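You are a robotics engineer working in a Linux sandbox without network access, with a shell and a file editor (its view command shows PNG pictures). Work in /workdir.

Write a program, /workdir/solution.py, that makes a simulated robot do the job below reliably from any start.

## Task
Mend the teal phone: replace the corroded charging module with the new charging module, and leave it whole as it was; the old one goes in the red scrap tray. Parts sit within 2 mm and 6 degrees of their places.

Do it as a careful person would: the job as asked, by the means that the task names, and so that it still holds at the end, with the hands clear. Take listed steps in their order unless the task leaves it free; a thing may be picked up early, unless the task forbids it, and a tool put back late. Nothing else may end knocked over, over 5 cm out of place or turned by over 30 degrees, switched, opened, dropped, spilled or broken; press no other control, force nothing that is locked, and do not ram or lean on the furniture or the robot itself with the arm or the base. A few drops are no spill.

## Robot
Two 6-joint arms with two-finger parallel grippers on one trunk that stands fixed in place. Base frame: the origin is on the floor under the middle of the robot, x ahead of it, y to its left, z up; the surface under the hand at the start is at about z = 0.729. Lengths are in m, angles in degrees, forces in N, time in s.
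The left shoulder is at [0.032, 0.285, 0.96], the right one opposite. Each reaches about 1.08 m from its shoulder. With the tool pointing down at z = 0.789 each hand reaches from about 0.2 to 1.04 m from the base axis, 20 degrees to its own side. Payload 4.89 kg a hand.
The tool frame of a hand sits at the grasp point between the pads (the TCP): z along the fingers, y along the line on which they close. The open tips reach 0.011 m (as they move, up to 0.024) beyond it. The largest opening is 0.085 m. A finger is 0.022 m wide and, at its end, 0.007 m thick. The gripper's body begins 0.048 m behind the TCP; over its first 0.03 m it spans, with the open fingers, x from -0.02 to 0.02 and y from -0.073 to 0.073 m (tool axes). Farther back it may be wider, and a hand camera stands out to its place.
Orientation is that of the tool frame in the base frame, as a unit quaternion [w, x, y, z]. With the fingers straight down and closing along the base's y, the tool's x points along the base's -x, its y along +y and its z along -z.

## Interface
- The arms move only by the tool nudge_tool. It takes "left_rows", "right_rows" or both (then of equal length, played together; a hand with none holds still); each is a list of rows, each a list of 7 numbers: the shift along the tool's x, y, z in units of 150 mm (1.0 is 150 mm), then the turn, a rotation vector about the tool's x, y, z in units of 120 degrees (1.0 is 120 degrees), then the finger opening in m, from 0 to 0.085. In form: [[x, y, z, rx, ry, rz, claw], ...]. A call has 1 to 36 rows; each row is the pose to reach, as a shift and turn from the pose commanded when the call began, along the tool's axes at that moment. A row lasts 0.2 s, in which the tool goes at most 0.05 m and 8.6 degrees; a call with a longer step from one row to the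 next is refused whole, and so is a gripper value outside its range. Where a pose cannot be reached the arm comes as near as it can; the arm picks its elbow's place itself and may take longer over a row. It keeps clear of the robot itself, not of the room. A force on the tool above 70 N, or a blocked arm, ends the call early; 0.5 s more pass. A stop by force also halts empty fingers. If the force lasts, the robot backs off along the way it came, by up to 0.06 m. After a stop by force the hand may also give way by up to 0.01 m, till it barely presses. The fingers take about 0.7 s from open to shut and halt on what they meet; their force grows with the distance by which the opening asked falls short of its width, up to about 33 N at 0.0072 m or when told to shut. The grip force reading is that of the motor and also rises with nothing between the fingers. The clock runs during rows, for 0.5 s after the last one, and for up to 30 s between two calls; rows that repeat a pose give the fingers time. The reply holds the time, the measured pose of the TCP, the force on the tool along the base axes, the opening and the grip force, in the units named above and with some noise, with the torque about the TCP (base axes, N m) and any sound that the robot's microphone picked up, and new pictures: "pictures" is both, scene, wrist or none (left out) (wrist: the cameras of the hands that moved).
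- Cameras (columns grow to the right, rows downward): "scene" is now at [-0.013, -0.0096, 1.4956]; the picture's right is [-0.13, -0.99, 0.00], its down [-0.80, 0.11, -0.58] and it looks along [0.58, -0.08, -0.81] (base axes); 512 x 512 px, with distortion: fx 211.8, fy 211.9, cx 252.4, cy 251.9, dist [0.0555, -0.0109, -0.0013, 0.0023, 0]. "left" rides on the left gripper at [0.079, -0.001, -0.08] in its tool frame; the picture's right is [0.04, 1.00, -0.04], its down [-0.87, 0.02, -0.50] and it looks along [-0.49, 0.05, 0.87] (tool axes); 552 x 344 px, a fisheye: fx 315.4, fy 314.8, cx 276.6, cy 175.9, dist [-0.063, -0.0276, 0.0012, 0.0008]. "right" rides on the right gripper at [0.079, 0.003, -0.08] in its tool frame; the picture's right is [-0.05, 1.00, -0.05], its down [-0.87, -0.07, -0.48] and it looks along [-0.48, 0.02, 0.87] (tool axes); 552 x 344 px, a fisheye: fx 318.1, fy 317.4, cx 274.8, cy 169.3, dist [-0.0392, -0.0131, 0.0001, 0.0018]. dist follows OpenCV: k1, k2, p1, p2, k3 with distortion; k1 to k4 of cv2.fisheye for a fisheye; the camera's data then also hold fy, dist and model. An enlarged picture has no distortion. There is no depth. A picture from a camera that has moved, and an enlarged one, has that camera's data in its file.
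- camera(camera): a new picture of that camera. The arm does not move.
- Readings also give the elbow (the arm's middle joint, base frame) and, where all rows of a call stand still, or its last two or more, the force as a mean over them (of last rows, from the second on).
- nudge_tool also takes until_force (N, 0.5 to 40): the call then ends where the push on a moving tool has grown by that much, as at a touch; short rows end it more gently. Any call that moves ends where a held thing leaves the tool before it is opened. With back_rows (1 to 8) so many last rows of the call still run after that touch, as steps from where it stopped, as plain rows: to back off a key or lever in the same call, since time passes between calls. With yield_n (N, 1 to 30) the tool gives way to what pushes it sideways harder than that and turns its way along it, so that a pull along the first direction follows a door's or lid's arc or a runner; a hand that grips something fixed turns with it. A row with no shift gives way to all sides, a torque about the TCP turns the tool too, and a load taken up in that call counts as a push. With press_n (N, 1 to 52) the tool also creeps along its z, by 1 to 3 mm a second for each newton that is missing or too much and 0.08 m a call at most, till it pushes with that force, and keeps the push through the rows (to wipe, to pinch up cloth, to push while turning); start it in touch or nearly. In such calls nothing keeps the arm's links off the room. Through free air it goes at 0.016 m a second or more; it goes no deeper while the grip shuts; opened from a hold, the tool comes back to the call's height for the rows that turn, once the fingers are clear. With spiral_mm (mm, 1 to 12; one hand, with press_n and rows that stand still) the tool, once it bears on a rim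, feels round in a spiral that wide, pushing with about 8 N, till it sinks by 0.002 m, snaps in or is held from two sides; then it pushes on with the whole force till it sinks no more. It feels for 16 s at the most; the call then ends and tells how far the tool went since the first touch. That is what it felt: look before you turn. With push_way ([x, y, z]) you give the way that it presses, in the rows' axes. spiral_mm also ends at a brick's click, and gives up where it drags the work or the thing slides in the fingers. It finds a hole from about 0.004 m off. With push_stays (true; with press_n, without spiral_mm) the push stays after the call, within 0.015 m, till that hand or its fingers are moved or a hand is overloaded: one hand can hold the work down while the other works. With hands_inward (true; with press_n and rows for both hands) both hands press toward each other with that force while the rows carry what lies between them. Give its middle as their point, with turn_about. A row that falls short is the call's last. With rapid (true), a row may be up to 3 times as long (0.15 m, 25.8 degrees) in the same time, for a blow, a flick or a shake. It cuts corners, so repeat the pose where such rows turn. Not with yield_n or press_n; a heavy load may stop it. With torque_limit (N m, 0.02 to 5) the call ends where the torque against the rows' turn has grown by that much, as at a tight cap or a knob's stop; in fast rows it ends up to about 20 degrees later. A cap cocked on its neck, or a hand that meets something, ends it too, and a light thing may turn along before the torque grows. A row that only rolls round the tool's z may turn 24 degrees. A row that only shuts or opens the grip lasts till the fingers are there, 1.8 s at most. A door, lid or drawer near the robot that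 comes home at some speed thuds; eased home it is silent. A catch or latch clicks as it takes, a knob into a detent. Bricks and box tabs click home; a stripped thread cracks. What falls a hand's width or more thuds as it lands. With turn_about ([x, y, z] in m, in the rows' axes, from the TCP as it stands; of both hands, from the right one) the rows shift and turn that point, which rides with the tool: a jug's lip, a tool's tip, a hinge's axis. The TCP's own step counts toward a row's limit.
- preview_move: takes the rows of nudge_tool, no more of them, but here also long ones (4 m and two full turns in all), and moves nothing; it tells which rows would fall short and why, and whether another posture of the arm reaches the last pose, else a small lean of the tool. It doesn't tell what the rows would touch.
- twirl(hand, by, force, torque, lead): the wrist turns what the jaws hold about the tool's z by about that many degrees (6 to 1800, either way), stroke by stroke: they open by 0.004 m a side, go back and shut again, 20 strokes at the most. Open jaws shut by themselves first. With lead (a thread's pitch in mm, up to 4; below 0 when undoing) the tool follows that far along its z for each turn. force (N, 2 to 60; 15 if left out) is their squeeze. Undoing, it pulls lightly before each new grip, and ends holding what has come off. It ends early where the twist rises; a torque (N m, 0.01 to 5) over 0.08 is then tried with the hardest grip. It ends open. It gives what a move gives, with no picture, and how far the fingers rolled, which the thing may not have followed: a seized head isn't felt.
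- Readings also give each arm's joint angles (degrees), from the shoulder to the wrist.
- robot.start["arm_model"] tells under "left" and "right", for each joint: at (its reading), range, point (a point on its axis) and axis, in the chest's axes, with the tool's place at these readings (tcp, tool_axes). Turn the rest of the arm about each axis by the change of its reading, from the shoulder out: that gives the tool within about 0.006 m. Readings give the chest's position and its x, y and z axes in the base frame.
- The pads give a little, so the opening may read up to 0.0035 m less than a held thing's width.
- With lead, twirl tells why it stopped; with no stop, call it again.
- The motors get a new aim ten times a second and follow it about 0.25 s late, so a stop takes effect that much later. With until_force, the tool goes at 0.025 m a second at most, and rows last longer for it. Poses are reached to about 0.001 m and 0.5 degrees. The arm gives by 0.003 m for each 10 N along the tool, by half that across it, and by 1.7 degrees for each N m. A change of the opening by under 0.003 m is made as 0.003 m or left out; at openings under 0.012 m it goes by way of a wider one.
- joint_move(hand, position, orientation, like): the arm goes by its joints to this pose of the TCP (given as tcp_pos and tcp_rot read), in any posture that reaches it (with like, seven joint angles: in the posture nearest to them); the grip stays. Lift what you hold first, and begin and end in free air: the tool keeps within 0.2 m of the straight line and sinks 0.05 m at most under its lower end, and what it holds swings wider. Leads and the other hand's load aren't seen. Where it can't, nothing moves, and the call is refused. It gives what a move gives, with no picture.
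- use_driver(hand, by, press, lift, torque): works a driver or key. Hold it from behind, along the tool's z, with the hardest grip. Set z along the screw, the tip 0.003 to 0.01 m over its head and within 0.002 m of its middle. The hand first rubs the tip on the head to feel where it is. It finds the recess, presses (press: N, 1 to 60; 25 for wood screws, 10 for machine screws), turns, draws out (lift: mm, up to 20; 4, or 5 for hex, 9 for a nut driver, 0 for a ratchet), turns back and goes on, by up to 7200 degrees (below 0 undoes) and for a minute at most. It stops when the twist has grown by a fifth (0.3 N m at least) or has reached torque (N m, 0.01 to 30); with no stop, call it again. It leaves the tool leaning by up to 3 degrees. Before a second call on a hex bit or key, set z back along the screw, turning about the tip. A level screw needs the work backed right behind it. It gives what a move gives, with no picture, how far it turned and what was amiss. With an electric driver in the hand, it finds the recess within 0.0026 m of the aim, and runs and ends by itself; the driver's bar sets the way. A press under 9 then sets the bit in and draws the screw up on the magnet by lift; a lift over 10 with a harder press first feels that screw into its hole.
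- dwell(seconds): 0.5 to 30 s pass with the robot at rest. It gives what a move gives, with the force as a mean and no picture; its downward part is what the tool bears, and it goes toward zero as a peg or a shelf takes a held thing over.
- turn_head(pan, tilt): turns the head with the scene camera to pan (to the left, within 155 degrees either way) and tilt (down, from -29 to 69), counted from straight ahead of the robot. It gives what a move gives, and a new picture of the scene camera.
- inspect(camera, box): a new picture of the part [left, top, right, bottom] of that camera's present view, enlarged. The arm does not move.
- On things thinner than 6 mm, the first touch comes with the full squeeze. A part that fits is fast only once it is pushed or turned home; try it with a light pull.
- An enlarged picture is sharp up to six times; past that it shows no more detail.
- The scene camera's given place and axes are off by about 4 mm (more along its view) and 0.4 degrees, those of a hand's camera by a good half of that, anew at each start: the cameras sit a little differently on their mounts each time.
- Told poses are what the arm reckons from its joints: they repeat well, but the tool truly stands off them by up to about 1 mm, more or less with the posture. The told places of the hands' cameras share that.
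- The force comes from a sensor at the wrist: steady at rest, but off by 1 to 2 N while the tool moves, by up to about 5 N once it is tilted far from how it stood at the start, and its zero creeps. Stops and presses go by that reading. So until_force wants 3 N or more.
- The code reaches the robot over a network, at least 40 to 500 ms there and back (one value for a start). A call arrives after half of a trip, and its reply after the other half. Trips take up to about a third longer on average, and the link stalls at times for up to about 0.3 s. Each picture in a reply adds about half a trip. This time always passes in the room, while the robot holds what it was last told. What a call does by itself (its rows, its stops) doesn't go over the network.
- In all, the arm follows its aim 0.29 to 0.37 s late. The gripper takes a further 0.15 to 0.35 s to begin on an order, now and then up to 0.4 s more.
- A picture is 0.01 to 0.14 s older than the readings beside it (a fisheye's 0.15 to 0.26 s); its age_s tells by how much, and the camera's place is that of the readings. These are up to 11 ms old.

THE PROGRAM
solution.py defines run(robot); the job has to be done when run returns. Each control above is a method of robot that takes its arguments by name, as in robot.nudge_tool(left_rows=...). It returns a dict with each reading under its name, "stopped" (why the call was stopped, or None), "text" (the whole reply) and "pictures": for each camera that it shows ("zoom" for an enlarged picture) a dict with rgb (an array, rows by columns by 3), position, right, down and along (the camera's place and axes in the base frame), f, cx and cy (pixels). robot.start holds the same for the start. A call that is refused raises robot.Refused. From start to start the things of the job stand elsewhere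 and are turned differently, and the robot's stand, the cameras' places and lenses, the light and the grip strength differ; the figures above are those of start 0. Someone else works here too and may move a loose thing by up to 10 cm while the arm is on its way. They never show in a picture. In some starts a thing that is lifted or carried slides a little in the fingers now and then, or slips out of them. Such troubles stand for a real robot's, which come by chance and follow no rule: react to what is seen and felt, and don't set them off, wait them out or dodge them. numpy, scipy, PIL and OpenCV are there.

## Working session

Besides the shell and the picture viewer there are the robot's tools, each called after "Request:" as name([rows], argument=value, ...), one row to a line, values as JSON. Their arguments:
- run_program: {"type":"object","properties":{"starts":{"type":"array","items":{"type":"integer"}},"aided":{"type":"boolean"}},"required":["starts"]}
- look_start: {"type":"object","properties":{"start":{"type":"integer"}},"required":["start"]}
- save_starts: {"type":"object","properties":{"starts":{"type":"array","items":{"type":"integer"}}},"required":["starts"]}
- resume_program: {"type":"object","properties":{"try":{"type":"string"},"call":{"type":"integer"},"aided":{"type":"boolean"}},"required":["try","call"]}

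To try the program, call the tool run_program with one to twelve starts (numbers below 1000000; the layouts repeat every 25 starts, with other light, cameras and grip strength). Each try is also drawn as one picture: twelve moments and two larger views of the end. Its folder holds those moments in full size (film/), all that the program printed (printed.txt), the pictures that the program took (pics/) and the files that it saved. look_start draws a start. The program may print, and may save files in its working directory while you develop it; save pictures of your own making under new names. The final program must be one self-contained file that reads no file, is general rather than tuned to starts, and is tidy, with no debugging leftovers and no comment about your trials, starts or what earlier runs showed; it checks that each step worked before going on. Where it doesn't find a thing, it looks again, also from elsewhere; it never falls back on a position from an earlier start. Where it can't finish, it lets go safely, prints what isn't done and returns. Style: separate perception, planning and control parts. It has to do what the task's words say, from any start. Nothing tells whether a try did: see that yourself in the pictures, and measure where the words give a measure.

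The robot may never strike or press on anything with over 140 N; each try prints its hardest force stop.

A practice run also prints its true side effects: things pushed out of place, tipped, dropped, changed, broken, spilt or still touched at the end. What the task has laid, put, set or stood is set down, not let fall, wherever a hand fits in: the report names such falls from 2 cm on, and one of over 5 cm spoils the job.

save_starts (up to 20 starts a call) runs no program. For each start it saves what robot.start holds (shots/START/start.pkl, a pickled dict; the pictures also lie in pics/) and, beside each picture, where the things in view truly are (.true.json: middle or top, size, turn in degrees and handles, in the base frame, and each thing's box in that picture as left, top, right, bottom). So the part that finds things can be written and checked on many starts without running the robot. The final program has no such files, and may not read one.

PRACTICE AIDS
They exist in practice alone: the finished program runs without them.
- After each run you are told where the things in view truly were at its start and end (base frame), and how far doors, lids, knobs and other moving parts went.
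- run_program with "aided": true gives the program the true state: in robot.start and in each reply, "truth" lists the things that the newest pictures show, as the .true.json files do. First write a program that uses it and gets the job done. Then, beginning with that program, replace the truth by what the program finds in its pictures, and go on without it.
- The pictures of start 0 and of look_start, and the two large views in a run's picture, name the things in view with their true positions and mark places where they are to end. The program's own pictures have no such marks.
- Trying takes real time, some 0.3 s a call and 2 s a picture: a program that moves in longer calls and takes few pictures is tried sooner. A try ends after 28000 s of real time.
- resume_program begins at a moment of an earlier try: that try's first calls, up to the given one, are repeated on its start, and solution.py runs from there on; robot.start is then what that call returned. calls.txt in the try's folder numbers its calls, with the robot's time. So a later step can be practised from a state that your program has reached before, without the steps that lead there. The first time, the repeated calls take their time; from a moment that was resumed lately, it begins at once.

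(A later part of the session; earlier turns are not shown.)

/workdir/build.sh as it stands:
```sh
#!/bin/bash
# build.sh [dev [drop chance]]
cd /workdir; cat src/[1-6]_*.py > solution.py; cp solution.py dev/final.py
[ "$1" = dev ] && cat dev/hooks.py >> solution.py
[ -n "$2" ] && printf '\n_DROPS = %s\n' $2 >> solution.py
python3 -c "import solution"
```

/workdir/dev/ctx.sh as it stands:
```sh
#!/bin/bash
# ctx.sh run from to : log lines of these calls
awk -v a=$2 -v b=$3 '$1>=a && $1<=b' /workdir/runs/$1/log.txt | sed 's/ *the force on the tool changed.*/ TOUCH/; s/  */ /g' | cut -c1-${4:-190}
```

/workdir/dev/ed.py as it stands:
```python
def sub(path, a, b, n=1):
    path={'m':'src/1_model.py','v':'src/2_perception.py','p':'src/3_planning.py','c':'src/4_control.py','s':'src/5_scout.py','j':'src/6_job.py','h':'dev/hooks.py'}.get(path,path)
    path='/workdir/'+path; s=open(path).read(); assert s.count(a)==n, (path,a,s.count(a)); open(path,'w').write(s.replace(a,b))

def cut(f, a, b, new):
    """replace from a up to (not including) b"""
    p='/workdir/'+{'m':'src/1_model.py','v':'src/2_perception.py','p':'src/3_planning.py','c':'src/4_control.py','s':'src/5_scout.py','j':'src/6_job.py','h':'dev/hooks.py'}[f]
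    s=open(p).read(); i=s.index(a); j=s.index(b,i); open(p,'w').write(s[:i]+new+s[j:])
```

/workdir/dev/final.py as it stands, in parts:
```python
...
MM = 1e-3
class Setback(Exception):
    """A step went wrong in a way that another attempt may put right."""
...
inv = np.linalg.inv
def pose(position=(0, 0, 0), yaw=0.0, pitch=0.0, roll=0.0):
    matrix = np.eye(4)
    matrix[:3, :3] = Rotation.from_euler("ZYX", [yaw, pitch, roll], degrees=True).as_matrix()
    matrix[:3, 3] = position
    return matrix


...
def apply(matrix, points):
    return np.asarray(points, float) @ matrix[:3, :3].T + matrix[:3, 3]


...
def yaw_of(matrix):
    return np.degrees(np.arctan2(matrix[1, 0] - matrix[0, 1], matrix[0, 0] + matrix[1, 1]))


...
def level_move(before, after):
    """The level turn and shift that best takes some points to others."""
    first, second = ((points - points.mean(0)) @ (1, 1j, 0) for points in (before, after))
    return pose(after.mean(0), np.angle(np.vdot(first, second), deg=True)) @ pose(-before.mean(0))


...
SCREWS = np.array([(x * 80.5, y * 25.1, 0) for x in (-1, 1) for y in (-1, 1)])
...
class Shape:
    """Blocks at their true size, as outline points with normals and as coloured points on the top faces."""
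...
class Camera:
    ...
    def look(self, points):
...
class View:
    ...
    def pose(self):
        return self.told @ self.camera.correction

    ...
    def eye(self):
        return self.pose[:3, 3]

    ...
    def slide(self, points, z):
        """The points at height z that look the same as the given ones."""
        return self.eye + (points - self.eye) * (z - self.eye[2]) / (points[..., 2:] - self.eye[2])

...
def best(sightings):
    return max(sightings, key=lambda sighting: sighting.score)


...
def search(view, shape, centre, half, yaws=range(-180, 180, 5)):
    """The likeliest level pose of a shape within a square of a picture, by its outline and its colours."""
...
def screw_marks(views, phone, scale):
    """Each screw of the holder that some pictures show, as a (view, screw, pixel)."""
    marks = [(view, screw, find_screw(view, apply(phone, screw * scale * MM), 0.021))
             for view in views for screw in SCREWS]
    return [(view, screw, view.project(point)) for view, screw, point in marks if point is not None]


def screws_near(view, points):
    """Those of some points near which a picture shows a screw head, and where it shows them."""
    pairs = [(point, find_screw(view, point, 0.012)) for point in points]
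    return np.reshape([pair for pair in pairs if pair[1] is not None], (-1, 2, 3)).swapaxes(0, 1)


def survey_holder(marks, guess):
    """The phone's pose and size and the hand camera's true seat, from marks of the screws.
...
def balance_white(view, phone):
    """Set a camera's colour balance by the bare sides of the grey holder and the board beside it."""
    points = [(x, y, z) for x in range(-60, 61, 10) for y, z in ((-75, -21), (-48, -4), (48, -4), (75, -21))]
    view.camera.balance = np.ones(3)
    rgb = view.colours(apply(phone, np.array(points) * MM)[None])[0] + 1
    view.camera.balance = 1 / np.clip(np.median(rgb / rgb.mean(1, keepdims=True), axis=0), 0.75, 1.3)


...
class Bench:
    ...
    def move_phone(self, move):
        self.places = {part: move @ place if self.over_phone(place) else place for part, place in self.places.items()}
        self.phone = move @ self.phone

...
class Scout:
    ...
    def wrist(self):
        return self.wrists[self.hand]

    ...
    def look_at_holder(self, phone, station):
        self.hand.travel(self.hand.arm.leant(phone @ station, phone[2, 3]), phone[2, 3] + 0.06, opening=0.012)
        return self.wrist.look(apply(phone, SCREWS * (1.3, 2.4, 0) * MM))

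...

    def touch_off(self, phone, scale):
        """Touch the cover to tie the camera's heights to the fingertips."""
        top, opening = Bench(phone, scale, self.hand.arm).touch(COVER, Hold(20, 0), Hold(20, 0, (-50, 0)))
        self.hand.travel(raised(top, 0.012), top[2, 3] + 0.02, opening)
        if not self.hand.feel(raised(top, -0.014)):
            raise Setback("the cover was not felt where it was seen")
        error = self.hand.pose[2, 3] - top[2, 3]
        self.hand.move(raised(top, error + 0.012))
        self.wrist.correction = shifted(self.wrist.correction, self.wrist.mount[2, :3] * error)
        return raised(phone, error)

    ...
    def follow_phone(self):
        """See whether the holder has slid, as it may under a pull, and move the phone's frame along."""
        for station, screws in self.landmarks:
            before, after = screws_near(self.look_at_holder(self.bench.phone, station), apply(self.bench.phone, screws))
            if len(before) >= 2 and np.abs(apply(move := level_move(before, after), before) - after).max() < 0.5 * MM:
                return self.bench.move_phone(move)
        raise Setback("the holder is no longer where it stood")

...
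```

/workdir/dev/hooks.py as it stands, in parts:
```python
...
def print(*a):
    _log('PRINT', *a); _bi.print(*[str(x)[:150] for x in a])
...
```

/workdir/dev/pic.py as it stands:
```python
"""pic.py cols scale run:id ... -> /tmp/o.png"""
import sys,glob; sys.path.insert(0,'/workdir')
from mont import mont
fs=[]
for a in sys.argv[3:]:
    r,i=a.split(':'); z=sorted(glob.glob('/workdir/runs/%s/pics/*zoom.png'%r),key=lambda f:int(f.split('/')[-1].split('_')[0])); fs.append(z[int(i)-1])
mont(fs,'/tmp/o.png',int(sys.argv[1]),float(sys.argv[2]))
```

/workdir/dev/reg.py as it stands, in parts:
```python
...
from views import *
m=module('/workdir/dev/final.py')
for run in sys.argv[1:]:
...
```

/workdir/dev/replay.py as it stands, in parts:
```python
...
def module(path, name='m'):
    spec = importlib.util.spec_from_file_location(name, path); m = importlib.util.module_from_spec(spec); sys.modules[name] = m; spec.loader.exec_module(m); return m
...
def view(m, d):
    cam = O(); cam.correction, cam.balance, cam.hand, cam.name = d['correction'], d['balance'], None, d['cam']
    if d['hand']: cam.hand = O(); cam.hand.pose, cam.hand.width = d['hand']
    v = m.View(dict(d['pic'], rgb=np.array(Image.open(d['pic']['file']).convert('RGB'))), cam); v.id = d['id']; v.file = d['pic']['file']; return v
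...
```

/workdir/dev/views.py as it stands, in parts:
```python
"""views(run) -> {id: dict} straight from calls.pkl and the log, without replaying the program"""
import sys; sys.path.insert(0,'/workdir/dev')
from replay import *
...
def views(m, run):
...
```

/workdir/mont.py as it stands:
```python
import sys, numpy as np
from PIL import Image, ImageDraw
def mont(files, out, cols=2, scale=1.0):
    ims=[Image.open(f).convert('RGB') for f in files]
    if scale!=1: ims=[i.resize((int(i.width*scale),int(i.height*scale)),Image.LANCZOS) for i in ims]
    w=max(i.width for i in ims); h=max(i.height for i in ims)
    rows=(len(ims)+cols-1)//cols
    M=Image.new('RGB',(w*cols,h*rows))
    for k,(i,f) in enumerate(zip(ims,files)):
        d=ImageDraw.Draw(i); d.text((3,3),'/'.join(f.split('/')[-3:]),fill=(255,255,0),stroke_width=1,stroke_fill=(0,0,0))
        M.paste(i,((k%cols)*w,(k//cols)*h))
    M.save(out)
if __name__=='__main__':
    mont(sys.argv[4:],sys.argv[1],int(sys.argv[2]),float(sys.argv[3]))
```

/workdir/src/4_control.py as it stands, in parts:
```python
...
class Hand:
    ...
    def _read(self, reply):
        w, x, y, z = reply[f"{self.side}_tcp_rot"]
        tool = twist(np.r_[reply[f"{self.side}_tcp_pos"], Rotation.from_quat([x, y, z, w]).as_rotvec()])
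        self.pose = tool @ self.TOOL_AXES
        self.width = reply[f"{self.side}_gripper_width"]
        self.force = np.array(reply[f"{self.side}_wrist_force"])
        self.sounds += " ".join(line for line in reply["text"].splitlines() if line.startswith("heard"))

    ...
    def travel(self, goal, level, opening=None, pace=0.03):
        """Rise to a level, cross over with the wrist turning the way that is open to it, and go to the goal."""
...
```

Request:
run_program(starts=[188,175,87,176,177,111])

```text
start 188: the program ran to its end; ended at 386 s after 150 calls; force stops 0; side effects: none; picture: runs/049_start188/film.png
truly, at the start (base frame, m): phone body middle [0.868, 0.13, 0.754], turned -94.0 degrees; charging module middle [0.846, -0.008, 0.743], turned -85.0 degrees; teal back cover middle [0.868, 0.13, 0.757], turned -94.0 degrees; scrap top [0.926, -0.091, 0.737], turned -103.0 degrees; phone holder middle [0.868, 0.13, 0.742], turned -94.0 degrees; port repair parts board middle [0.9, 0.125, 0.733], turned -85.0 degrees
truly, at the end (base frame, m): phone body middle [0.868, 0.13, 0.754], turned -94.0 degrees; charging module middle [0.847, -0.008, 0.743], turned -85.0 degrees; link strip middle [0.573, 0.232, 0.728], turned -94.0 degrees; speaker box middle [0.702, 0.008, 0.729], turned -93.0 degrees; flat battery middle [0.672, 0.257, 0.728], turned -94.0 degrees; teal back cover middle [0.648, 0.121, 0.731], turned -94.0 degrees; corroded charging module middle [0.934, -0.094, 0.739], turned -59.0 degrees; scrap top [0.926, -0.091, 0.737], turned -103.0 degrees
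The phone is mended and the corroded module lies in the scrap tray.

start 175: the program ran to its end; ended at 364 s after 145 calls; force stops 0; side effects: none; picture: runs/049_start175/film.png
truly, at the start (base frame, m): phone body middle [0.61, 0.039, 0.76], turned -108.0 degrees; charging module middle [0.57, -0.068, 0.746], turned -83.0 degrees; teal back cover middle [0.61, 0.039, 0.764], turned -108.0 degrees; scrap top [0.636, -0.201, 0.741], turned 148.0 degrees; red scrap tray middle [0.636, -0.201, 0.747], turned 148.0 degrees; phone holder middle [0.61, 0.039, 0.747], turned -108.0 degrees; port repair parts board middle [0.63, 0.058, 0.736], turned -91.0 degrees; port repair leaflet middle [0.898, 0.04, 0.862], turned -94.0 degrees
truly, at the end (base frame, m): phone body middle [0.611, 0.039, 0.76], turned -108.0 degrees; charging module middle [0.57, -0.068, 0.746], turned -83.0 degrees; link strip middle [0.306, -0.123, 0.733], turned -108.0 degrees; speaker box middle [0.417, 0.139, 0.733], turned -108.0 degrees; flat battery middle [0.414, -0.132, 0.733], turned -108.0 degrees; teal back cover middle [0.373, 0.01, 0.735], turned -108.0 degrees; corroded charging module middle [0.637, -0.207, 0.743], turned -120.0 degrees; scrap top [0.637, -0.201, 0.741], turned 147.0 degrees
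The phone is mended and the corroded module lies in the scrap tray.

start 87: the program ran to its end; ended at 381 s after 164 calls; force stops 0; side effects: none; picture: runs/049_start87/film.png
truly, at the start (base frame, m): phone body middle [0.63, 0.116, 0.756], turned -79.0 degrees; charging module middle [0.578, -0.009, 0.742], turned -90.0 degrees; teal back cover middle [0.63, 0.116, 0.759], turned -79.0 degrees; scrap top [0.662, -0.089, 0.736], turned -91.0 degrees; red scrap tray middle [0.662, -0.089, 0.742], turned -91.0 degrees; phone holder middle [0.63, 0.116, 0.742], turned -79.0 degrees; port repair parts board middle [0.635, 0.125, 0.732], turned -86.0 degrees
truly, at the end (base frame, m): phone body middle [0.631, 0.116, 0.756], turned -79.0 degrees; charging module middle [0.578, -0.009, 0.742], turned -90.0 degrees; link strip middle [0.32, 0.0, 0.728], turned -79.0 degrees; speaker box middle [0.416, 0.26, 0.729], turned -80.0 degrees; flat battery middle [0.428, -0.004, 0.728], turned -79.0 degrees; teal back cover middle [0.38, 0.132, 0.731], turned -80.0 degrees; corroded charging module middle [0.658, -0.093, 0.739], turned 180.0 degrees; scrap top [0.663, -0.088, 0.736], turned -91.0 degrees
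Trying again: stopped in row 11 (left hand): the held thing left the tool; the commanded pose is now the measured one
The phone is mended and the corroded module lies in the scrap tray.

start 176: the program ran to its end; ended at 335 s after 146 calls; force stops 0; side effects: none; picture: runs/049_start176/film.png
truly, at the start (base frame, m): phone body middle [0.671, -0.045, 0.765], turned -90.0 degrees; charging module middle [0.6, -0.148, 0.752], turned -95.0 degrees; teal back cover middle [0.671, -0.045, 0.769], turned -90.0 degrees; scrap top [0.671, -0.291, 0.746], turned 170.0 degrees; red scrap tray middle [0.671, -0.291, 0.752], turned 170.0 degrees; port repair parts board middle [0.673, -0.022, 0.742], turned -95.0 degrees; phone holder middle [0.671, -0.045, 0.752], turned -90.0 degrees
truly, at the end (base frame, m): phone body middle [0.671, -0.045, 0.765], turned -90.0 degrees; charging module middle [0.6, -0.148, 0.752], turned -95.0 degrees; link strip middle [0.352, -0.206, 0.738], turned -90.0 degrees; speaker box middle [0.451, -0.206, 0.739], turned -90.0 degrees; flat battery middle [0.467, 0.061, 0.738], turned -90.0 degrees; teal back cover middle [0.418, -0.077, 0.74], turned -90.0 degrees; corroded charging module middle [0.665, -0.299, 0.748], turned 90.0 degrees; scrap top [0.672, -0.291, 0.746], turned 170.0 degrees
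The phone is mended and the corroded module lies in the scrap tray.

start 177: the program ran to its end; ended at 315 s after 145 calls; force stops 0; side effects: none; picture: runs/049_start177/film.png
truly, at the start (base frame, m): phone body middle [0.656, 0.053, 0.755], turned -78.0 degrees; charging module middle [0.6, -0.086, 0.741], turned -86.0 degrees; teal back cover middle [0.656, 0.053, 0.758], turned -78.0 degrees; scrap top [0.7, -0.172, 0.735], turned 151.0 degrees; phone holder middle [0.656, 0.053, 0.741], turned -78.0 degrees; port repair leaflet middle [0.919, 0.07, 0.856], turned -83.0 degrees; port repair parts board middle [0.652, 0.052, 0.731], turned -86.0 degrees; red scrap tray middle [0.7, -0.172, 0.741], turned 151.0 degrees
truly, at the end (base frame, m): phone body middle [0.656, 0.053, 0.755], turned -78.0 degrees; charging module middle [0.6, -0.086, 0.741], turned -86.0 degrees; link strip middle [0.457, -0.24, 0.727], turned -78.0 degrees; speaker box middle [0.439, 0.139, 0.728], turned -78.0 degrees; flat battery middle [0.45, -0.132, 0.727], turned -78.0 degrees; teal back cover middle [0.402, 0.006, 0.729], turned -78.0 degrees; corroded charging module middle [0.702, -0.175, 0.737], turned -120.0 degrees; scrap top [0.7, -0.172, 0.735], turned 151.0 degrees
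The phone is mended and the corroded module lies in the scrap tray.

start 111: the program ran to its end; ended at 329 s after 145 calls; force stops 0; side effects: none; picture: runs/049_start111/film.png
truly, at the start (base frame, m): phone body middle [0.789, 0.096, 0.759], turned -104.0 degrees; charging module middle [0.758, -0.031, 0.746], turned -92.0 degrees; teal back cover middle [0.789, 0.096, 0.762], turned -104.0 degrees; scrap top [0.853, -0.117, 0.741], turned 21.0 degrees; phone holder middle [0.789, 0.096, 0.746], turned -104.0 degrees; port repair parts board middle [0.822, 0.098, 0.737], turned -89.0 degrees
truly, at the end (base frame, m): phone body middle [0.79, 0.096, 0.759], turned -104.0 degrees; charging module middle [0.758, -0.031, 0.746], turned -92.0 degrees; link strip middle [0.525, 0.248, 0.733], turned -104.0 degrees; speaker box middle [0.621, 0.241, 0.733], turned -104.0 degrees; flat battery middle [0.614, -0.014, 0.733], turned -104.0 degrees; teal back cover middle [0.582, 0.119, 0.735], turned -104.0 degrees; corroded charging module middle [0.858, -0.114, 0.743], turned -62.0 degrees; scrap top [0.853, -0.117, 0.741], turned 21.0 degrees
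The phone is mended and the corroded module lies in the scrap tray.
```

```bash
cd /workdir && for r in 188 175 87 176 177 111; do echo $r $(grep -E "follow|screws|  hand" runs/049_start$r/log.txt | sed 's/.*follow/F/; s/.*screws [0-9]* /s/; s/.*hand/hand/; s/ 0.0 |.*)/)/; s/  */ /g' | tr '\n' ' '); done; for r in 188 175; do n=$(grep "== scrap" runs/049_start$r/log.txt | head -1 | awk '{print $1}'); dev/ctx.sh 049_start$r $((n+4)) $((n+22)) 150; done
```

```text
188 hand left phone 0.859 tray 1.013 span 0.800 s4 0 s4 4 s4 2 s4 4 s4 2 s4 4 F (0.4 0.4) 0.00 s4 4 F (-0.2 -0.3) 0.03 s4 4 F (-0.0 0.2) -0.01 s4 4 F (0.2 -0.1) 0.03 s4 4 F (-0.1 0.0) 0.02
175 hand right phone 0.723 tray 0.620 span 0.800 s4 0 s4 4 s4 2 s4 4 s4 2 s4 4 F (0.1 -0.2) -0.04 s4 4 F (-0.2 0.0) 0.02 s4 4 F (-0.1 -0.0) -0.02 s4 4 F (0.4 0.0) -0.00 s4 4 F (-0.0 -0.0) -0.00
87 hand left phone 0.650 tray 0.796 span 0.800 s4 0 s4 4 s4 2 s4 4 s4 2 s4 4 F (-0.0 0.1) 0.04 s4 3 F (0.1 0.1 -0.0 | -0.0 0.0 0.0) -0.01 s4 4 F (0.0 0.2) 0.01 s4 4 F (-0.2 -0.3) 0.01 s4 4 F (0.3 0.1 -0.0 | 0.0 0.0 0.0) 0.01 s4 4 F (-0.1 -0.3) -0.04
176 hand right phone 0.727 tray 0.645 span 0.800 s4 0 s4 4 s4 2 s4 4 s4 2 s4 4 F (-0.1 0.1) 0.01 s4 4 F (-0.1 -0.2) -0.01 s4 4 F (0.0 -0.1) 0.02 s4 4 F (0.2 0.3) -0.03 s4 4 F (0.2 -0.3) -0.00
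177 hand right phone 0.759 tray 0.689 span 0.800 s4 0 s4 4 s4 2 s4 4 s4 2 s4 4 F (0.0 -0.1) 0.01 s4 4 F (-0.2 -0.1) 0.02 s4 4 F (0.0 0.2 -0.0 | -0.0 0.0 0.0) -0.00 s4 4 F (0.1 -0.1) -0.03 s4 4 F (-0.0 -0.1) -0.03
111 hand left phone 0.792 tray 0.959 span 0.800 s4 0 s4 4 s4 2 s4 4 s4 2 s4 4 F (-0.3 0.3) 0.00 s4 4 F (0.1 -0.2) -0.01 s4 4 F (0.1 0.1) -0.01 s4 4 F (-0.2 -0.3) 0.01 s4 4 F (0.2 0.4) 0.00
114 287.6 mvL tip (-47.4 -0.0 29.1 | 90.2 -0.2 -0.3) err [-0.07 0.08 -0.26] w 37.2/36.7 g 0 f [ 0.8 -0.6 -0.6] 
115 287.6 fit corroded module [23] score 0.98 seat (-0.2 -0.7 1.1 | -0.0 0.1 -0.7) chg (-0.2 -0.7 1.1 | -0.0 0.1 -0.7) 
116 293.9 mv tip (30.8 -197.8 112.0 | -89.7 -0.2 -0.2) err [ 0.68 -0.05 0.47] w 0.0/0.0 g 32 f [-0.4 0.2 0.5] 
117 296.6 mv tip (31.4 -178.1 123.3 | -90.0 55.1 0.1) err [ 0.18 0.05 -0.53] w 0.0/0.0 g 31 f [-0.5 0.8 1.8] 
118 304.7 mv F tip (31.3 -38.5 25.7 | -89.9 55.1 0.0) err [ 0.23 -0.26 -0.44] w 0.0/0.0 g 31 f [-0.4 0.5 1.8] 
119 308.1 mv F tip (31.7 -38.4 7.4 | -89.9 55.1 0.0) err [-0.17 -0.36 0. ] w 0.0/0.0 g 31 f [-0.4 0.8 2.4] d): TOUCH
120 309.7 mv F tip (31.7 -38.4 7.4 | -90.0 55.2 -0.1) err [-0.17 -0.26 0. ] w 0.0/0.0 g 32 f [-0.1 0.9 2.5] ): TOUCH
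121 312.8 mv F tip (31.6 -38.5 7.4 | -89.3 55.8 0.6) err [-0.07 -0.06 0.2 ] w 0.0/0.0 g 29 f [-4.3 0.6 17.6] 
121 312.8 -grasp corroded module
122 315.6 mvL tip (-47.7 0.1 19.5 | 90.2 -0.2 -0.3) err [ 0.23 -0.02 -0.66] w 25.3/24.7 g 0 f [ 0.4 -0.4 -0.1] 
123 317.5 mvL F tip (-47.6 -0.0 9.1 | 90.2 -0.2 -0.3) err [ 0.13 0.08 -0.26] w 25.3/24.7 g 0 f [ 0.3 -1.2 -0.5] 
124 319.0 mvL tip (-48.1 -0.0 10.6 | 90.2 -0.2 -0.3) err [ 0.63 0.08 -0.5 ] w 25.3/24.7 g 0 f [ 0.3 -0.5 -0.3] 
125 321.7 mvL F tip (-47.4 -0.2 2.8 | 90.2 -0.2 -0.6) err [0.03 0.28 0. ] w 25.3/24.7 g 0 f [ 0.7 -0.2 1. ] : TOUCH
126 323.4 mvL F tip (-47.0 -0.3 2.7 | 90.2 -0.2 -0.5) err [-0.37 0.38 -1.76] w 25.3/24.7 g 0 f [-0.6 0.1 3.2] 
127 325.2 mvL tip (-47.1 -0.3 2.9 | 90.2 -0.2 -0.6) err [-0.27 0.38 -2.16] w 20.9/18.7 g 17 f [-0.2 0.5 5.3] 
128 327.1 mvL tip (-47.1 -0.3 2.9 | 90.2 -0.2 -0.8) err [-0.17 0.38 -2.16] w 20.9/12.7 g 38 f [0.3 0.3 4.8] 
128 327.1 hold Hold(width=23.0, depth=2.9, at=(0, 0), yaw=90, play=4, tight=True, lean=0)
129 330.0 mvL tip (-47.7 -0.6 22.2 | 90.2 -0.1 -0.4) err [0.33 0.58 0.54] w 20.9/12.7 g 37 f [ 0.4 -0.5 -0.5] heard: pop 
130 333.7 mv tip (31.6 -119.6 74.2 | -90.5 54.2 -0.4) err [-0.16 -1.32 8.12] w 0.0/0.0 g 32 f [-0.5 0.7 1.4] 
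131 337.2 mv tip (31.4 -196.6 104.7 | -89.9 -0.8 -0.3) err [-0.02 -1.45 7.77] w 0.0/0.0 g 31 f [0. 0.1 0.4] 
132 342.9 mv tip (-398.7 -458.2 423.8 | 3.2 0.3 -0.7) err [-1. -7.6 2.1] w 0.0/0.0 g 31 f [0.3 0.2 0. ] 
132 342.9 -carry
113 281.5 mv tip (-52.4 -0.7 29.3 | 90.1 0.1 0.1) err [-0.2 0.76 0.17] w 39.6/39.0 g 0 f [ 0.8 -0.5 0.9] 
114 281.5 fit corroded module [23] score 0.95 seat (-0.4 -0.3 0.5 | 0.1 -0.0 -0.8) chg (-0.4 -0.3 0.5 | 0.1 -0.0 -0.8) 
115 286.6 mvL tip (34.8 202.5 111.8 | 89.8 0.0 0.2) err [0.22 0.05 0.27] w 0.0/0.0 g 25 f [-0.3 0.3 -0.5] 
116 289.3 mvL tip (36.0 182.3 121.8 | 89.9 55.1 -0.3) err [-0.58 0.85 0.57] w 0.0/0.0 g 25 f [-1.2 0.9 0.6] 
117 297.3 mvL F tip (35.6 43.0 25.4 | 89.8 55.0 -0.3) err [-0.27 0.84 -0.53] w 0.0/0.0 g 25 f [-1.3 1.6 0.6] 
118 300.6 mvL F tip (36.3 43.3 5.6 | 89.9 55.1 -0.3) err [-0.97 0.74 0. ] w 0.0/0.0 g 25 f [-2.1 1.5 2.2] ): TOUCH
119 302.1 mvL F tip (36.3 43.4 5.6 | 89.9 55.1 -0.3) err [-0.97 0.64 0. ] w 0.0/0.0 g 25 f [-1.6 1.3 1.6] : TOUCH
120 305.2 mvL F tip (36.3 43.4 5.7 | 90.1 55.7 -0.2) err [-1.07 0.54 0.1 ] w 0.0/0.0 g 21 f [-6.8 1.7 17.5] 
120 305.2 -grasp corroded module
121 308.0 mv tip (-53.1 -0.3 20.7 | 90.1 0.1 0.1) err [0.3 0.16 0.21] w 26.4/27.0 g 0 f [-0.6 -1. 0.2] 
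122 309.9 mv F tip (-53.1 -0.3 9.4 | 90.1 0.1 0.1) err [ 0.3 0.16 -0.33] w 26.4/27.0 g 0 f [ 1.1 -0.5 0.6] 
123 311.3 mv tip (-53.0 -0.3 10.6 | 90.1 0.1 0.1) err [ 0.2 0.26 -0.2 ] w 26.4/27.0 g 0 f [ 1.2 -0.4 0.4] 
124 314.0 mv F tip (-53.2 -0.3 3.3 | 90.1 0.1 0.1) err [0.4 0.16 0. ] w 26.8/27.0 g 0 f [ 0.7 -0.7 1.3] ): TOUCH
125 315.6 mv F tip (-52.9 -0.2 3.3 | 90.1 0.1 0.1) err [0.1 0.16 0. ] w 26.4/27.0 g 0 f [ 0.8 -0.6 0.7] ): TOUCH
126 317.4 mv tip (-52.5 -0.1 3.4 | 90.1 0.0 0.0) err [-0.3 0.16 -0.3 ] w 22.8/21.0 g 18 f [ 2. -0.4 2.8] 
127 319.1 mv tip (-52.5 -0.1 3.4 | 90.1 0.0 0.0) err [-0.3 0.16 -0.3 ] w 22.8/15.0 g 24 f [ 2.5 -0.8 3. ] 
127 319.1 hold Hold(width=23.0, depth=2.9, at=(0, 0), yaw=90, play=4, tight=True, lean=0)
128 322.0 mv tip (-53.1 -0.5 25.2 | 90.1 0.0 0.0) err [ 0.4 0.36 -0.1 ] w 22.8/15.0 g 24 f [ 0.5 -0.4 -0.3] heard: pop 
129 325.7 mvL tip (34.8 125.2 76.9 | 89.7 54.2 -0.0) err [0.34 0.61 5.02] w 0.0/0.0 g 25 f [-1.5 1.3 0.6] 
130 329.2 mvL tip (34.9 201.7 107.5 | 90.0 -0.6 0.1) err [0.42 1.15 4.57] w 0.0/0.0 g 26 f [ 0.5 0.2 -0.1] 
131 333.6 mvL tip (-244.4 202.8 415.1 | 17.6 -0.1 0.7) err [1.1 4.6 4.3] w 0.0/0.0 g 25 f [0.2 0.1 0. ] 
131 333.6 -carry
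```

View /workdir/runs/049_start188/film.png

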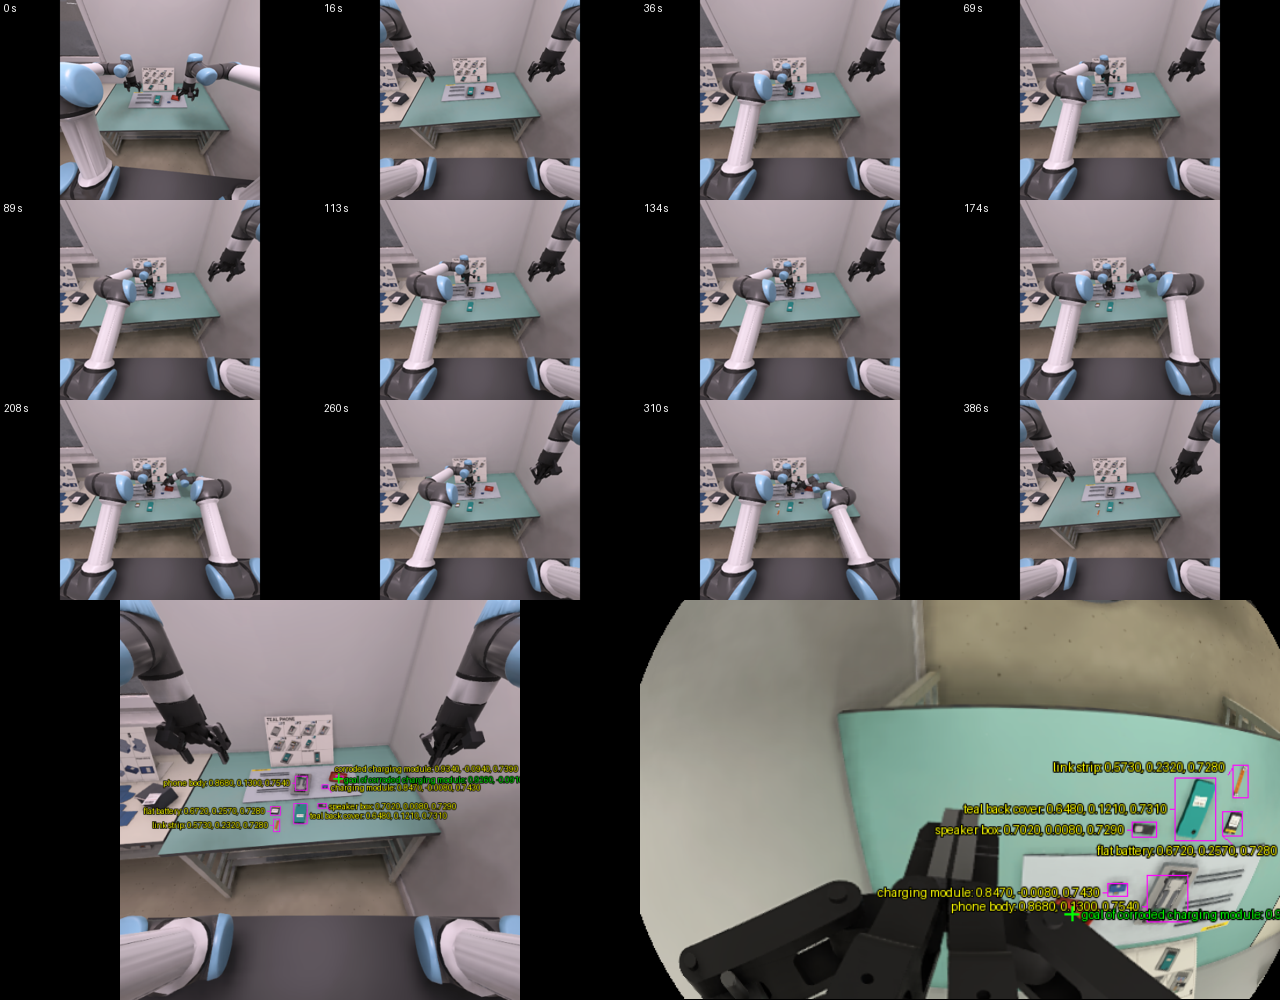

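```bash
cd /workdir && cat > /tmp/noise.py <<'E'
def go(rep):
    b, hand, sc = rep.bench, rep.hand, rep.scout
    station, screws = sc.landmarks[0]
    def measure(view):
        before, after = screws_near(view, apply(b.phone, screws))
        return (inv(b.phone) @ level_move(before, after) @ b.phone)[:2, 3] * 1000
    for off in [(-0.2, 0, -0.05, -85), (0.05, 0, 0, 0), (-0.05, 0, 0, 0), (0, 0.1, 0, 0), (0, -0.1, 0, 0), (0, 0, 0.1, 0), (-0.2, 0.1, -0.05, -85), (-0.2, -0.1, -0.05, -85)]:
        hand.travel(b.phone @ pose(off[:3]) @ station @ pose(yaw=off[3]), 0)
        out = [measure(sc.look_at_holder(b.phone, station))]; p0 = hand.pose[:3, 3]
        for _ in range(2):
            hand._read(hand.robot.dwell(seconds=0.5))
            out.append(measure(sc.wrist.look(apply(b.phone, SCREWS * (1.3, 2.4, 0) * MM))))
        print(off, *out, (hand.pose[:3, 3] - p0) * 1000)
E
n=$(grep "== take_out back" runs/049_start188/log.txt | awk '{print $1}'); echo $n; python3 dev/resume.py 049_start188:$n /tmp/noise.py
```

```text
26
049_start188 real call 26
 step 3 take out the back cover held None
```

Request:
resume_program(try="049_start188", call=26)

```text
start 188: the program ran to its end; ended at 157 s after 60 calls; force stops 0; side effects: none; picture: runs/050_start188/film.png
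truly, at the start (base frame, m): phone body middle [0.868, 0.13, 0.754], turned -94.0 degrees; charging module middle [0.846, -0.008, 0.743], turned -85.0 degrees; teal back cover middle [0.868, 0.13, 0.757], turned -94.0 degrees; scrap top [0.926, -0.091, 0.737], turned -103.0 degrees; phone holder middle [0.868, 0.13, 0.742], turned -94.0 degrees; port repair parts board middle [0.9, 0.125, 0.733], turned -85.0 degrees
truly, at the end (base frame, m): phone body middle [0.868, 0.13, 0.754], turned -94.0 degrees; charging module middle [0.846, -0.008, 0.743], turned -85.0 degrees; teal back cover middle [0.868, 0.13, 0.757], turned -94.0 degrees; scrap top [0.926, -0.091, 0.737], turned -103.0 degrees
(-0.2, 0, -0.05, -85) [0.32 0.11] [0.34 0.08] [0.34 0.07] [-0.1  0.   0.1]
(0.05, 0, 0, 0) [0.25 0.23] [0.18 0.23] [0.18 0.21] [ 0.   0.  -0.1]
(-0.05, 0, 0, 0) [0.11 0.05] [ 0.1 -0. ] [ 0.1  -0.01] [ 0.  -0.1  0.1]
(0, 0.1, 0, 0) [ 0.06 -0.02] [0.08 0.06] [0.05 0.04] [0.  0.1 0. ]
(0, -0.1, 0, 0) [0.05 0.04] [0.05 0.08] [0.05 0.08] [ 0.  -0.1  0. ]
(0, 0, 0.1, 0) [0.11 0.02] [0.13 0.06] [0.12 0.05] [0.  0.  0.1]
(-0.2, 0.1, -0.05, -85) [-0.05  0.12] [-0.04  0.09] [-0.04  0.09] [0.  0.1 0.1]
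(-0.2, -0.1, -0.05, -85) [0.17 0.19] [0.21 0.2 ] [0.21 0.19] [ 0.  -0.1  0. ]
The phone is mended and the corroded module lies in the scrap tray.
```

```bash
cd /workdir && PYTHONPATH=dev python3 - <<'E'
from ed import cut
cut('s','    def follow_phone(self):','    # ---- the mat and the tray','''    def follow_phone(self):
        """See whether the holder has slid, as it may under a pull, and move the phone's frame along."""
        bench = self.bench
        for station, screws in self.landmarks:
            before, after = screws_near(self.look_at_holder(bench.phone, station), apply(bench.phone, screws))
            if len(before) < 2:
                continue
            for move in (np.eye(4), level_move(before, after)):
                if np.linalg.norm(apply(move, before) - after, axis=1).max() < 0.6 * MM:
                    return bench.move_phone(move)
        raise Setback("the holder is no longer where it stood")

''')
E
python3 dev/pic.py 3 0.8 049_start188:4 049_start188:5 049_start175:4 049_start175:5 049_start177:4 049_start177:5
```

```text
(no output)
```

View /tmp/o.png

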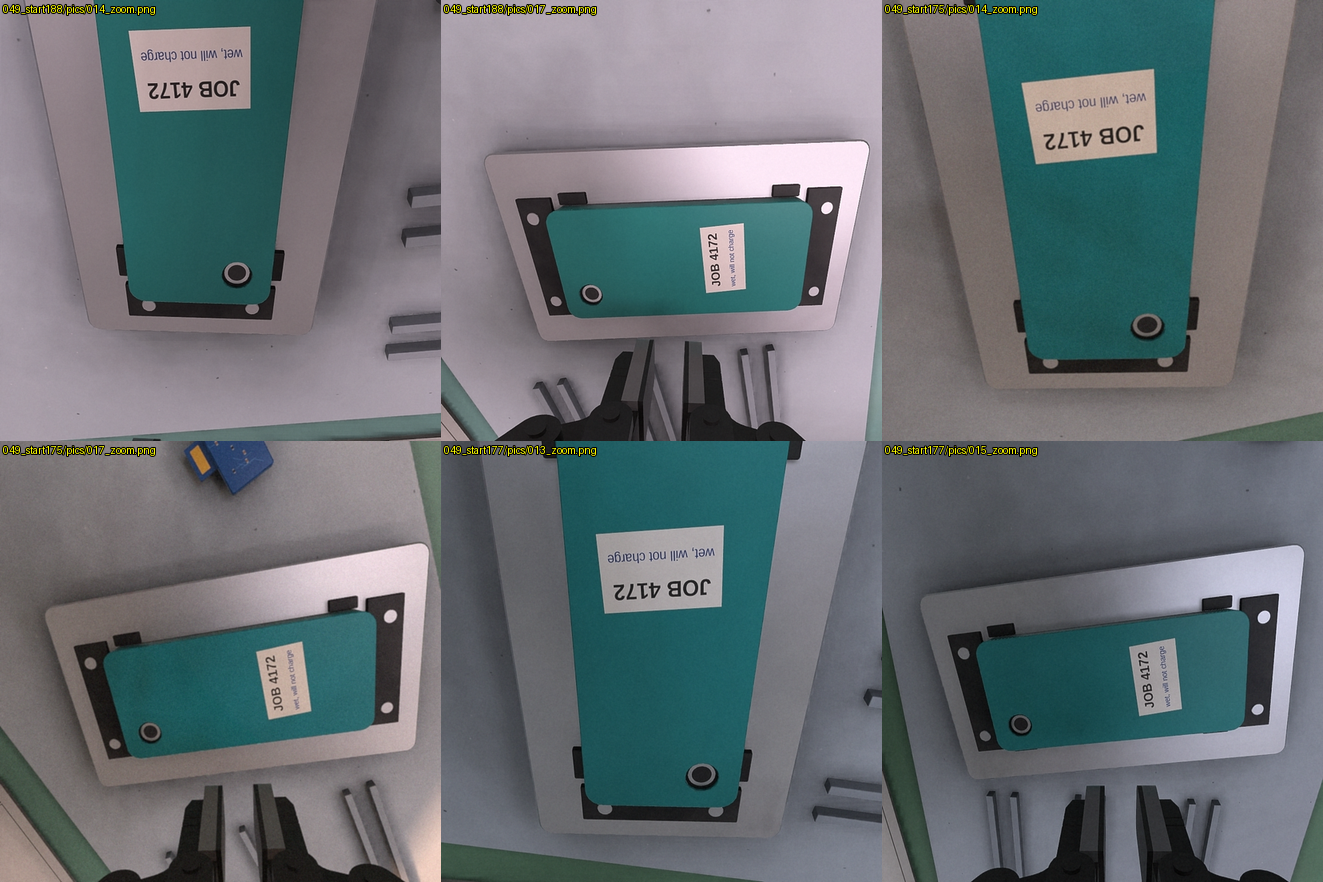

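```bash
cd /workdir && python3 - <<'E'
import glob,re,numpy as np
np.set_printoptions(precision=1,suppress=True,linewidth=200)
R=[];H=[]
for f in sorted(glob.glob('runs/03[4-9]_*/log.txt')+glob.glob('runs/04[0-9]_*/log.txt')):
    L=open(f).read().splitlines()
    s=[l for l in L if ' survey ' in l]
    if not s: continue
    P=lambda l:np.array(re.search(r'\((.*?)\)',l)[1].replace('|','').split(),float)
    fin=P(s[-1]); i=L.index(s[0]); se=[l for l in L[:i] if ' search ' in l]
    w=max(se[-11:],key=lambda l:float(l.split('score ')[1].split()[0])); h=max(se[-14:-11],key=lambda l:float(l.split('score ')[1].split()[0]))
    R.append(np.r_[(P(w)-fin)[:4],len(s)]); H.append((P(h)-fin)[:4])
R=np.array(R);H=np.array(H); print(len(R)); print(np.percentile(R,[0,5,50,95,100],axis=0)); print(np.percentile(H,[0,5,50,95,100],axis=0))
E
```

```text
Traceback (most recent call last):
  File "<stdin>", line 10, in <module>
ValueError: max() iterable argument is empty
```

```bash
cd /workdir && cat > dev/rough.py <<'E'
import glob,re,numpy as np,sys
np.set_printoptions(precision=1,suppress=True,linewidth=200)
R=[];H=[]
for f in sorted(glob.glob('runs/0*_*/log.txt')):
    if int(f[5:8])<int(sys.argv[1]): continue
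    L=open(f).read().splitlines()
    s=[l for l in L if ' survey ' in l]
    if not s: continue
    P=lambda l:np.array(re.search(r'\((.*?)\)',l)[1].replace('|','').split(),float)
    S=lambda l:float(l.split('score ')[1].split()[0])
    fin=P(s[-1]); i=L.index(s[0]); se=[l for l in L[:i] if ' search ' in l]; c=sorted({int(l.split()[0]) for l in se})
    w=max((l for l in se if int(l.split()[0])==c[-1]),key=S); h=max((l for l in se if int(l.split()[0])==c[-2]),key=S)
    R.append(np.r_[(P(w)-fin)[:4],len(s),100*S(w)]); H.append(np.r_[(P(h)-fin)[:4],100*S(h)])
R=np.array(R);H=np.array(H); print(len(R)); print(np.percentile(R,[0,5,50,95,100],axis=0)); print(np.percentile(H,[0,5,50,95,100],axis=0))
E
python3 dev/rough.py 36
```

```text
42
[[ -3.5  -5.8 -23.7  -1.5   4.   22. ]
 [ -1.8  -5.3 -21.5  -1.3   4.   26.1]
 [  4.2  -1.  -12.2  -0.3   4.   33. ]
 [  8.7   3.6   0.3   1.    4.   38. ]
 [ 13.5   4.9   3.6   1.8   6.   42. ]]
[[-19.3 -10.  -12.9  -2.7  41. ]
 [-14.   -8.3 -11.6  -2.2  44. ]
 [ -2.8   0.1   2.6   0.1  49. ]
 [ 12.6  12.3   9.4   3.6  54. ]
 [ 18.1  16.1  11.8   3.8  58. ]]
```

```bash
cd /workdir && ./build.sh dev && sed -n 60,100p dev/replay.py && cat > /tmp/r.py <<'E'
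import sys; sys.path.insert(0,'/workdir/dev')
from views import *
m=module('/workdir/dev/final.py'); R=[]
for f in sorted(glob.glob('runs/0*_*/log.txt')):
    if int(f[5:8])<35: continue
    L=open(f).read().splitlines(); s=[l for l in L if ' survey ' in l]
    if not s or not any('touch_off' in l for l in L): continue
    P=lambda l:np.array(re.search(r'\((.*?)\)',l)[1].replace('|','').split(),float)
    S=lambda l:float(l.split('score ')[1].split()[0])
    i=L.index(s[0]); se=[l for l in L[:i] if ' search ' in l]; c=sorted({int(l.split()[0]) for l in se})
    h=P(max((l for l in se if int(l.split()[0])==c[-2]),key=S)); vid=int(se[-1].split()[3])+1
    V,b=views(m,f.split('/')[1]); d=dict(V[vid],correction=np.eye(4),balance=np.ones(3)); v=view(m,d)
    phone=m.pose(h[:3]/1000,h[3]); shape=m.Shape(m.CLOSED_PHONE,m.USUAL_SCALE)
    r=m.best(m.search(v, shape, v.slide(phone[:3, 3], phone[2, 3] + lift), 0.04, m.yaw_of(phone) + np.arange(-8, 9)) for lift in np.arange(-0.03, 0.031, 0.006))
    mk=m.screw_marks([v],r.pose,m.USUAL_SCALE); p2=m.survey_holder(mk,r.pose)[0] if len(mk)>2 else r.pose
    m.balance_white(v,r.pose)
    R.append(np.r_[(r.pose-b.phone)[:3,3]*1000,r.score*100,len(mk),(p2-b.phone)[:3,3]*1000,100*(v.camera.balance/V[vid]['balance']-1)])
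R=np.array(R); print(len(R)); print(np.percentile(R,[0,5,50,95,100],axis=0))
E
python3 /tmp/r.py
```

```text
class O: pass
def view(m, d):
    cam = O(); cam.correction, cam.balance, cam.hand, cam.name = d['correction'], d['balance'], None, d['cam']
    if d['hand']: cam.hand = O(); cam.hand.pose, cam.hand.width = d['hand']
    v = m.View(dict(d['pic'], rgb=np.array(Image.open(d['pic']['file']).convert('RGB'))), cam); v.id = d['id']; v.file = d['pic']['file']; return v
def part(m, name): return next(p for p in m.OTHER_SIDE if p.name == name)
def ps(T):
    from scipy.spatial.transform import Rotation
    return '(%5.1f %5.1f %5.1f |%5.1f %4.1f %4.1f)' % (*(T[:3, 3] * 1000), *Rotation.from_matrix(T[:3, :3]).as_euler('ZYX', degrees=True))
def draw(m, v, shape, poses, k=1):
    im = np.array(Image.open(v.file).convert('RGB')); im = cv2.resize(im, None, fx=k, fy=k)
    for T, c in zip(poses, ((0, 255, 0), (255, 0, 255), (0, 255, 255))):
        for p in v.project(m.apply(T, shape.points)): cv2.circle(im, tuple(int(x) for x in ((p + .5) * k - .5) * 16), 24, c, -1, cv2.LINE_AA, 4)
    return im
51
[[ -3.1   -3.66 -23.05  37.66   3.    -3.33  -4.53 -17.55  -1.1   -0.72  -2.55]
 [ -2.24  -2.69 -18.56  40.41   4.    -1.61  -3.21 -14.    -0.77  -0.37  -1.83]
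 [  0.81   2.66  -2.56  47.96   4.     0.75   1.36  -1.34   0.62   0.24  -0.6 ]
 [  3.82   7.05   9.09  53.76   4.     3.4    4.46   8.32   2.2    0.65   0.24]
 [  6.85   9.09  12.82  55.07   4.     3.67   8.52  12.     2.3    0.76   0.61]]
```

```bash
cd /workdir && PYTHONPATH=dev python3 - <<'E'
from ed import cut
cut('p','SURVEY_STATIONS = (','# Poses of the right hand','''SURVEY_STATIONS = (pose((0, 0.025, 0.105), yaw=85), pose((0, -0.025, 0.105), yaw=-85),
                   pose((-0.055, 0, 0.060)), pose((0.100, 0, 0.065)))

''')
E
./build.sh dev && cp -r src old/src_051
```

```text
(no output)
```

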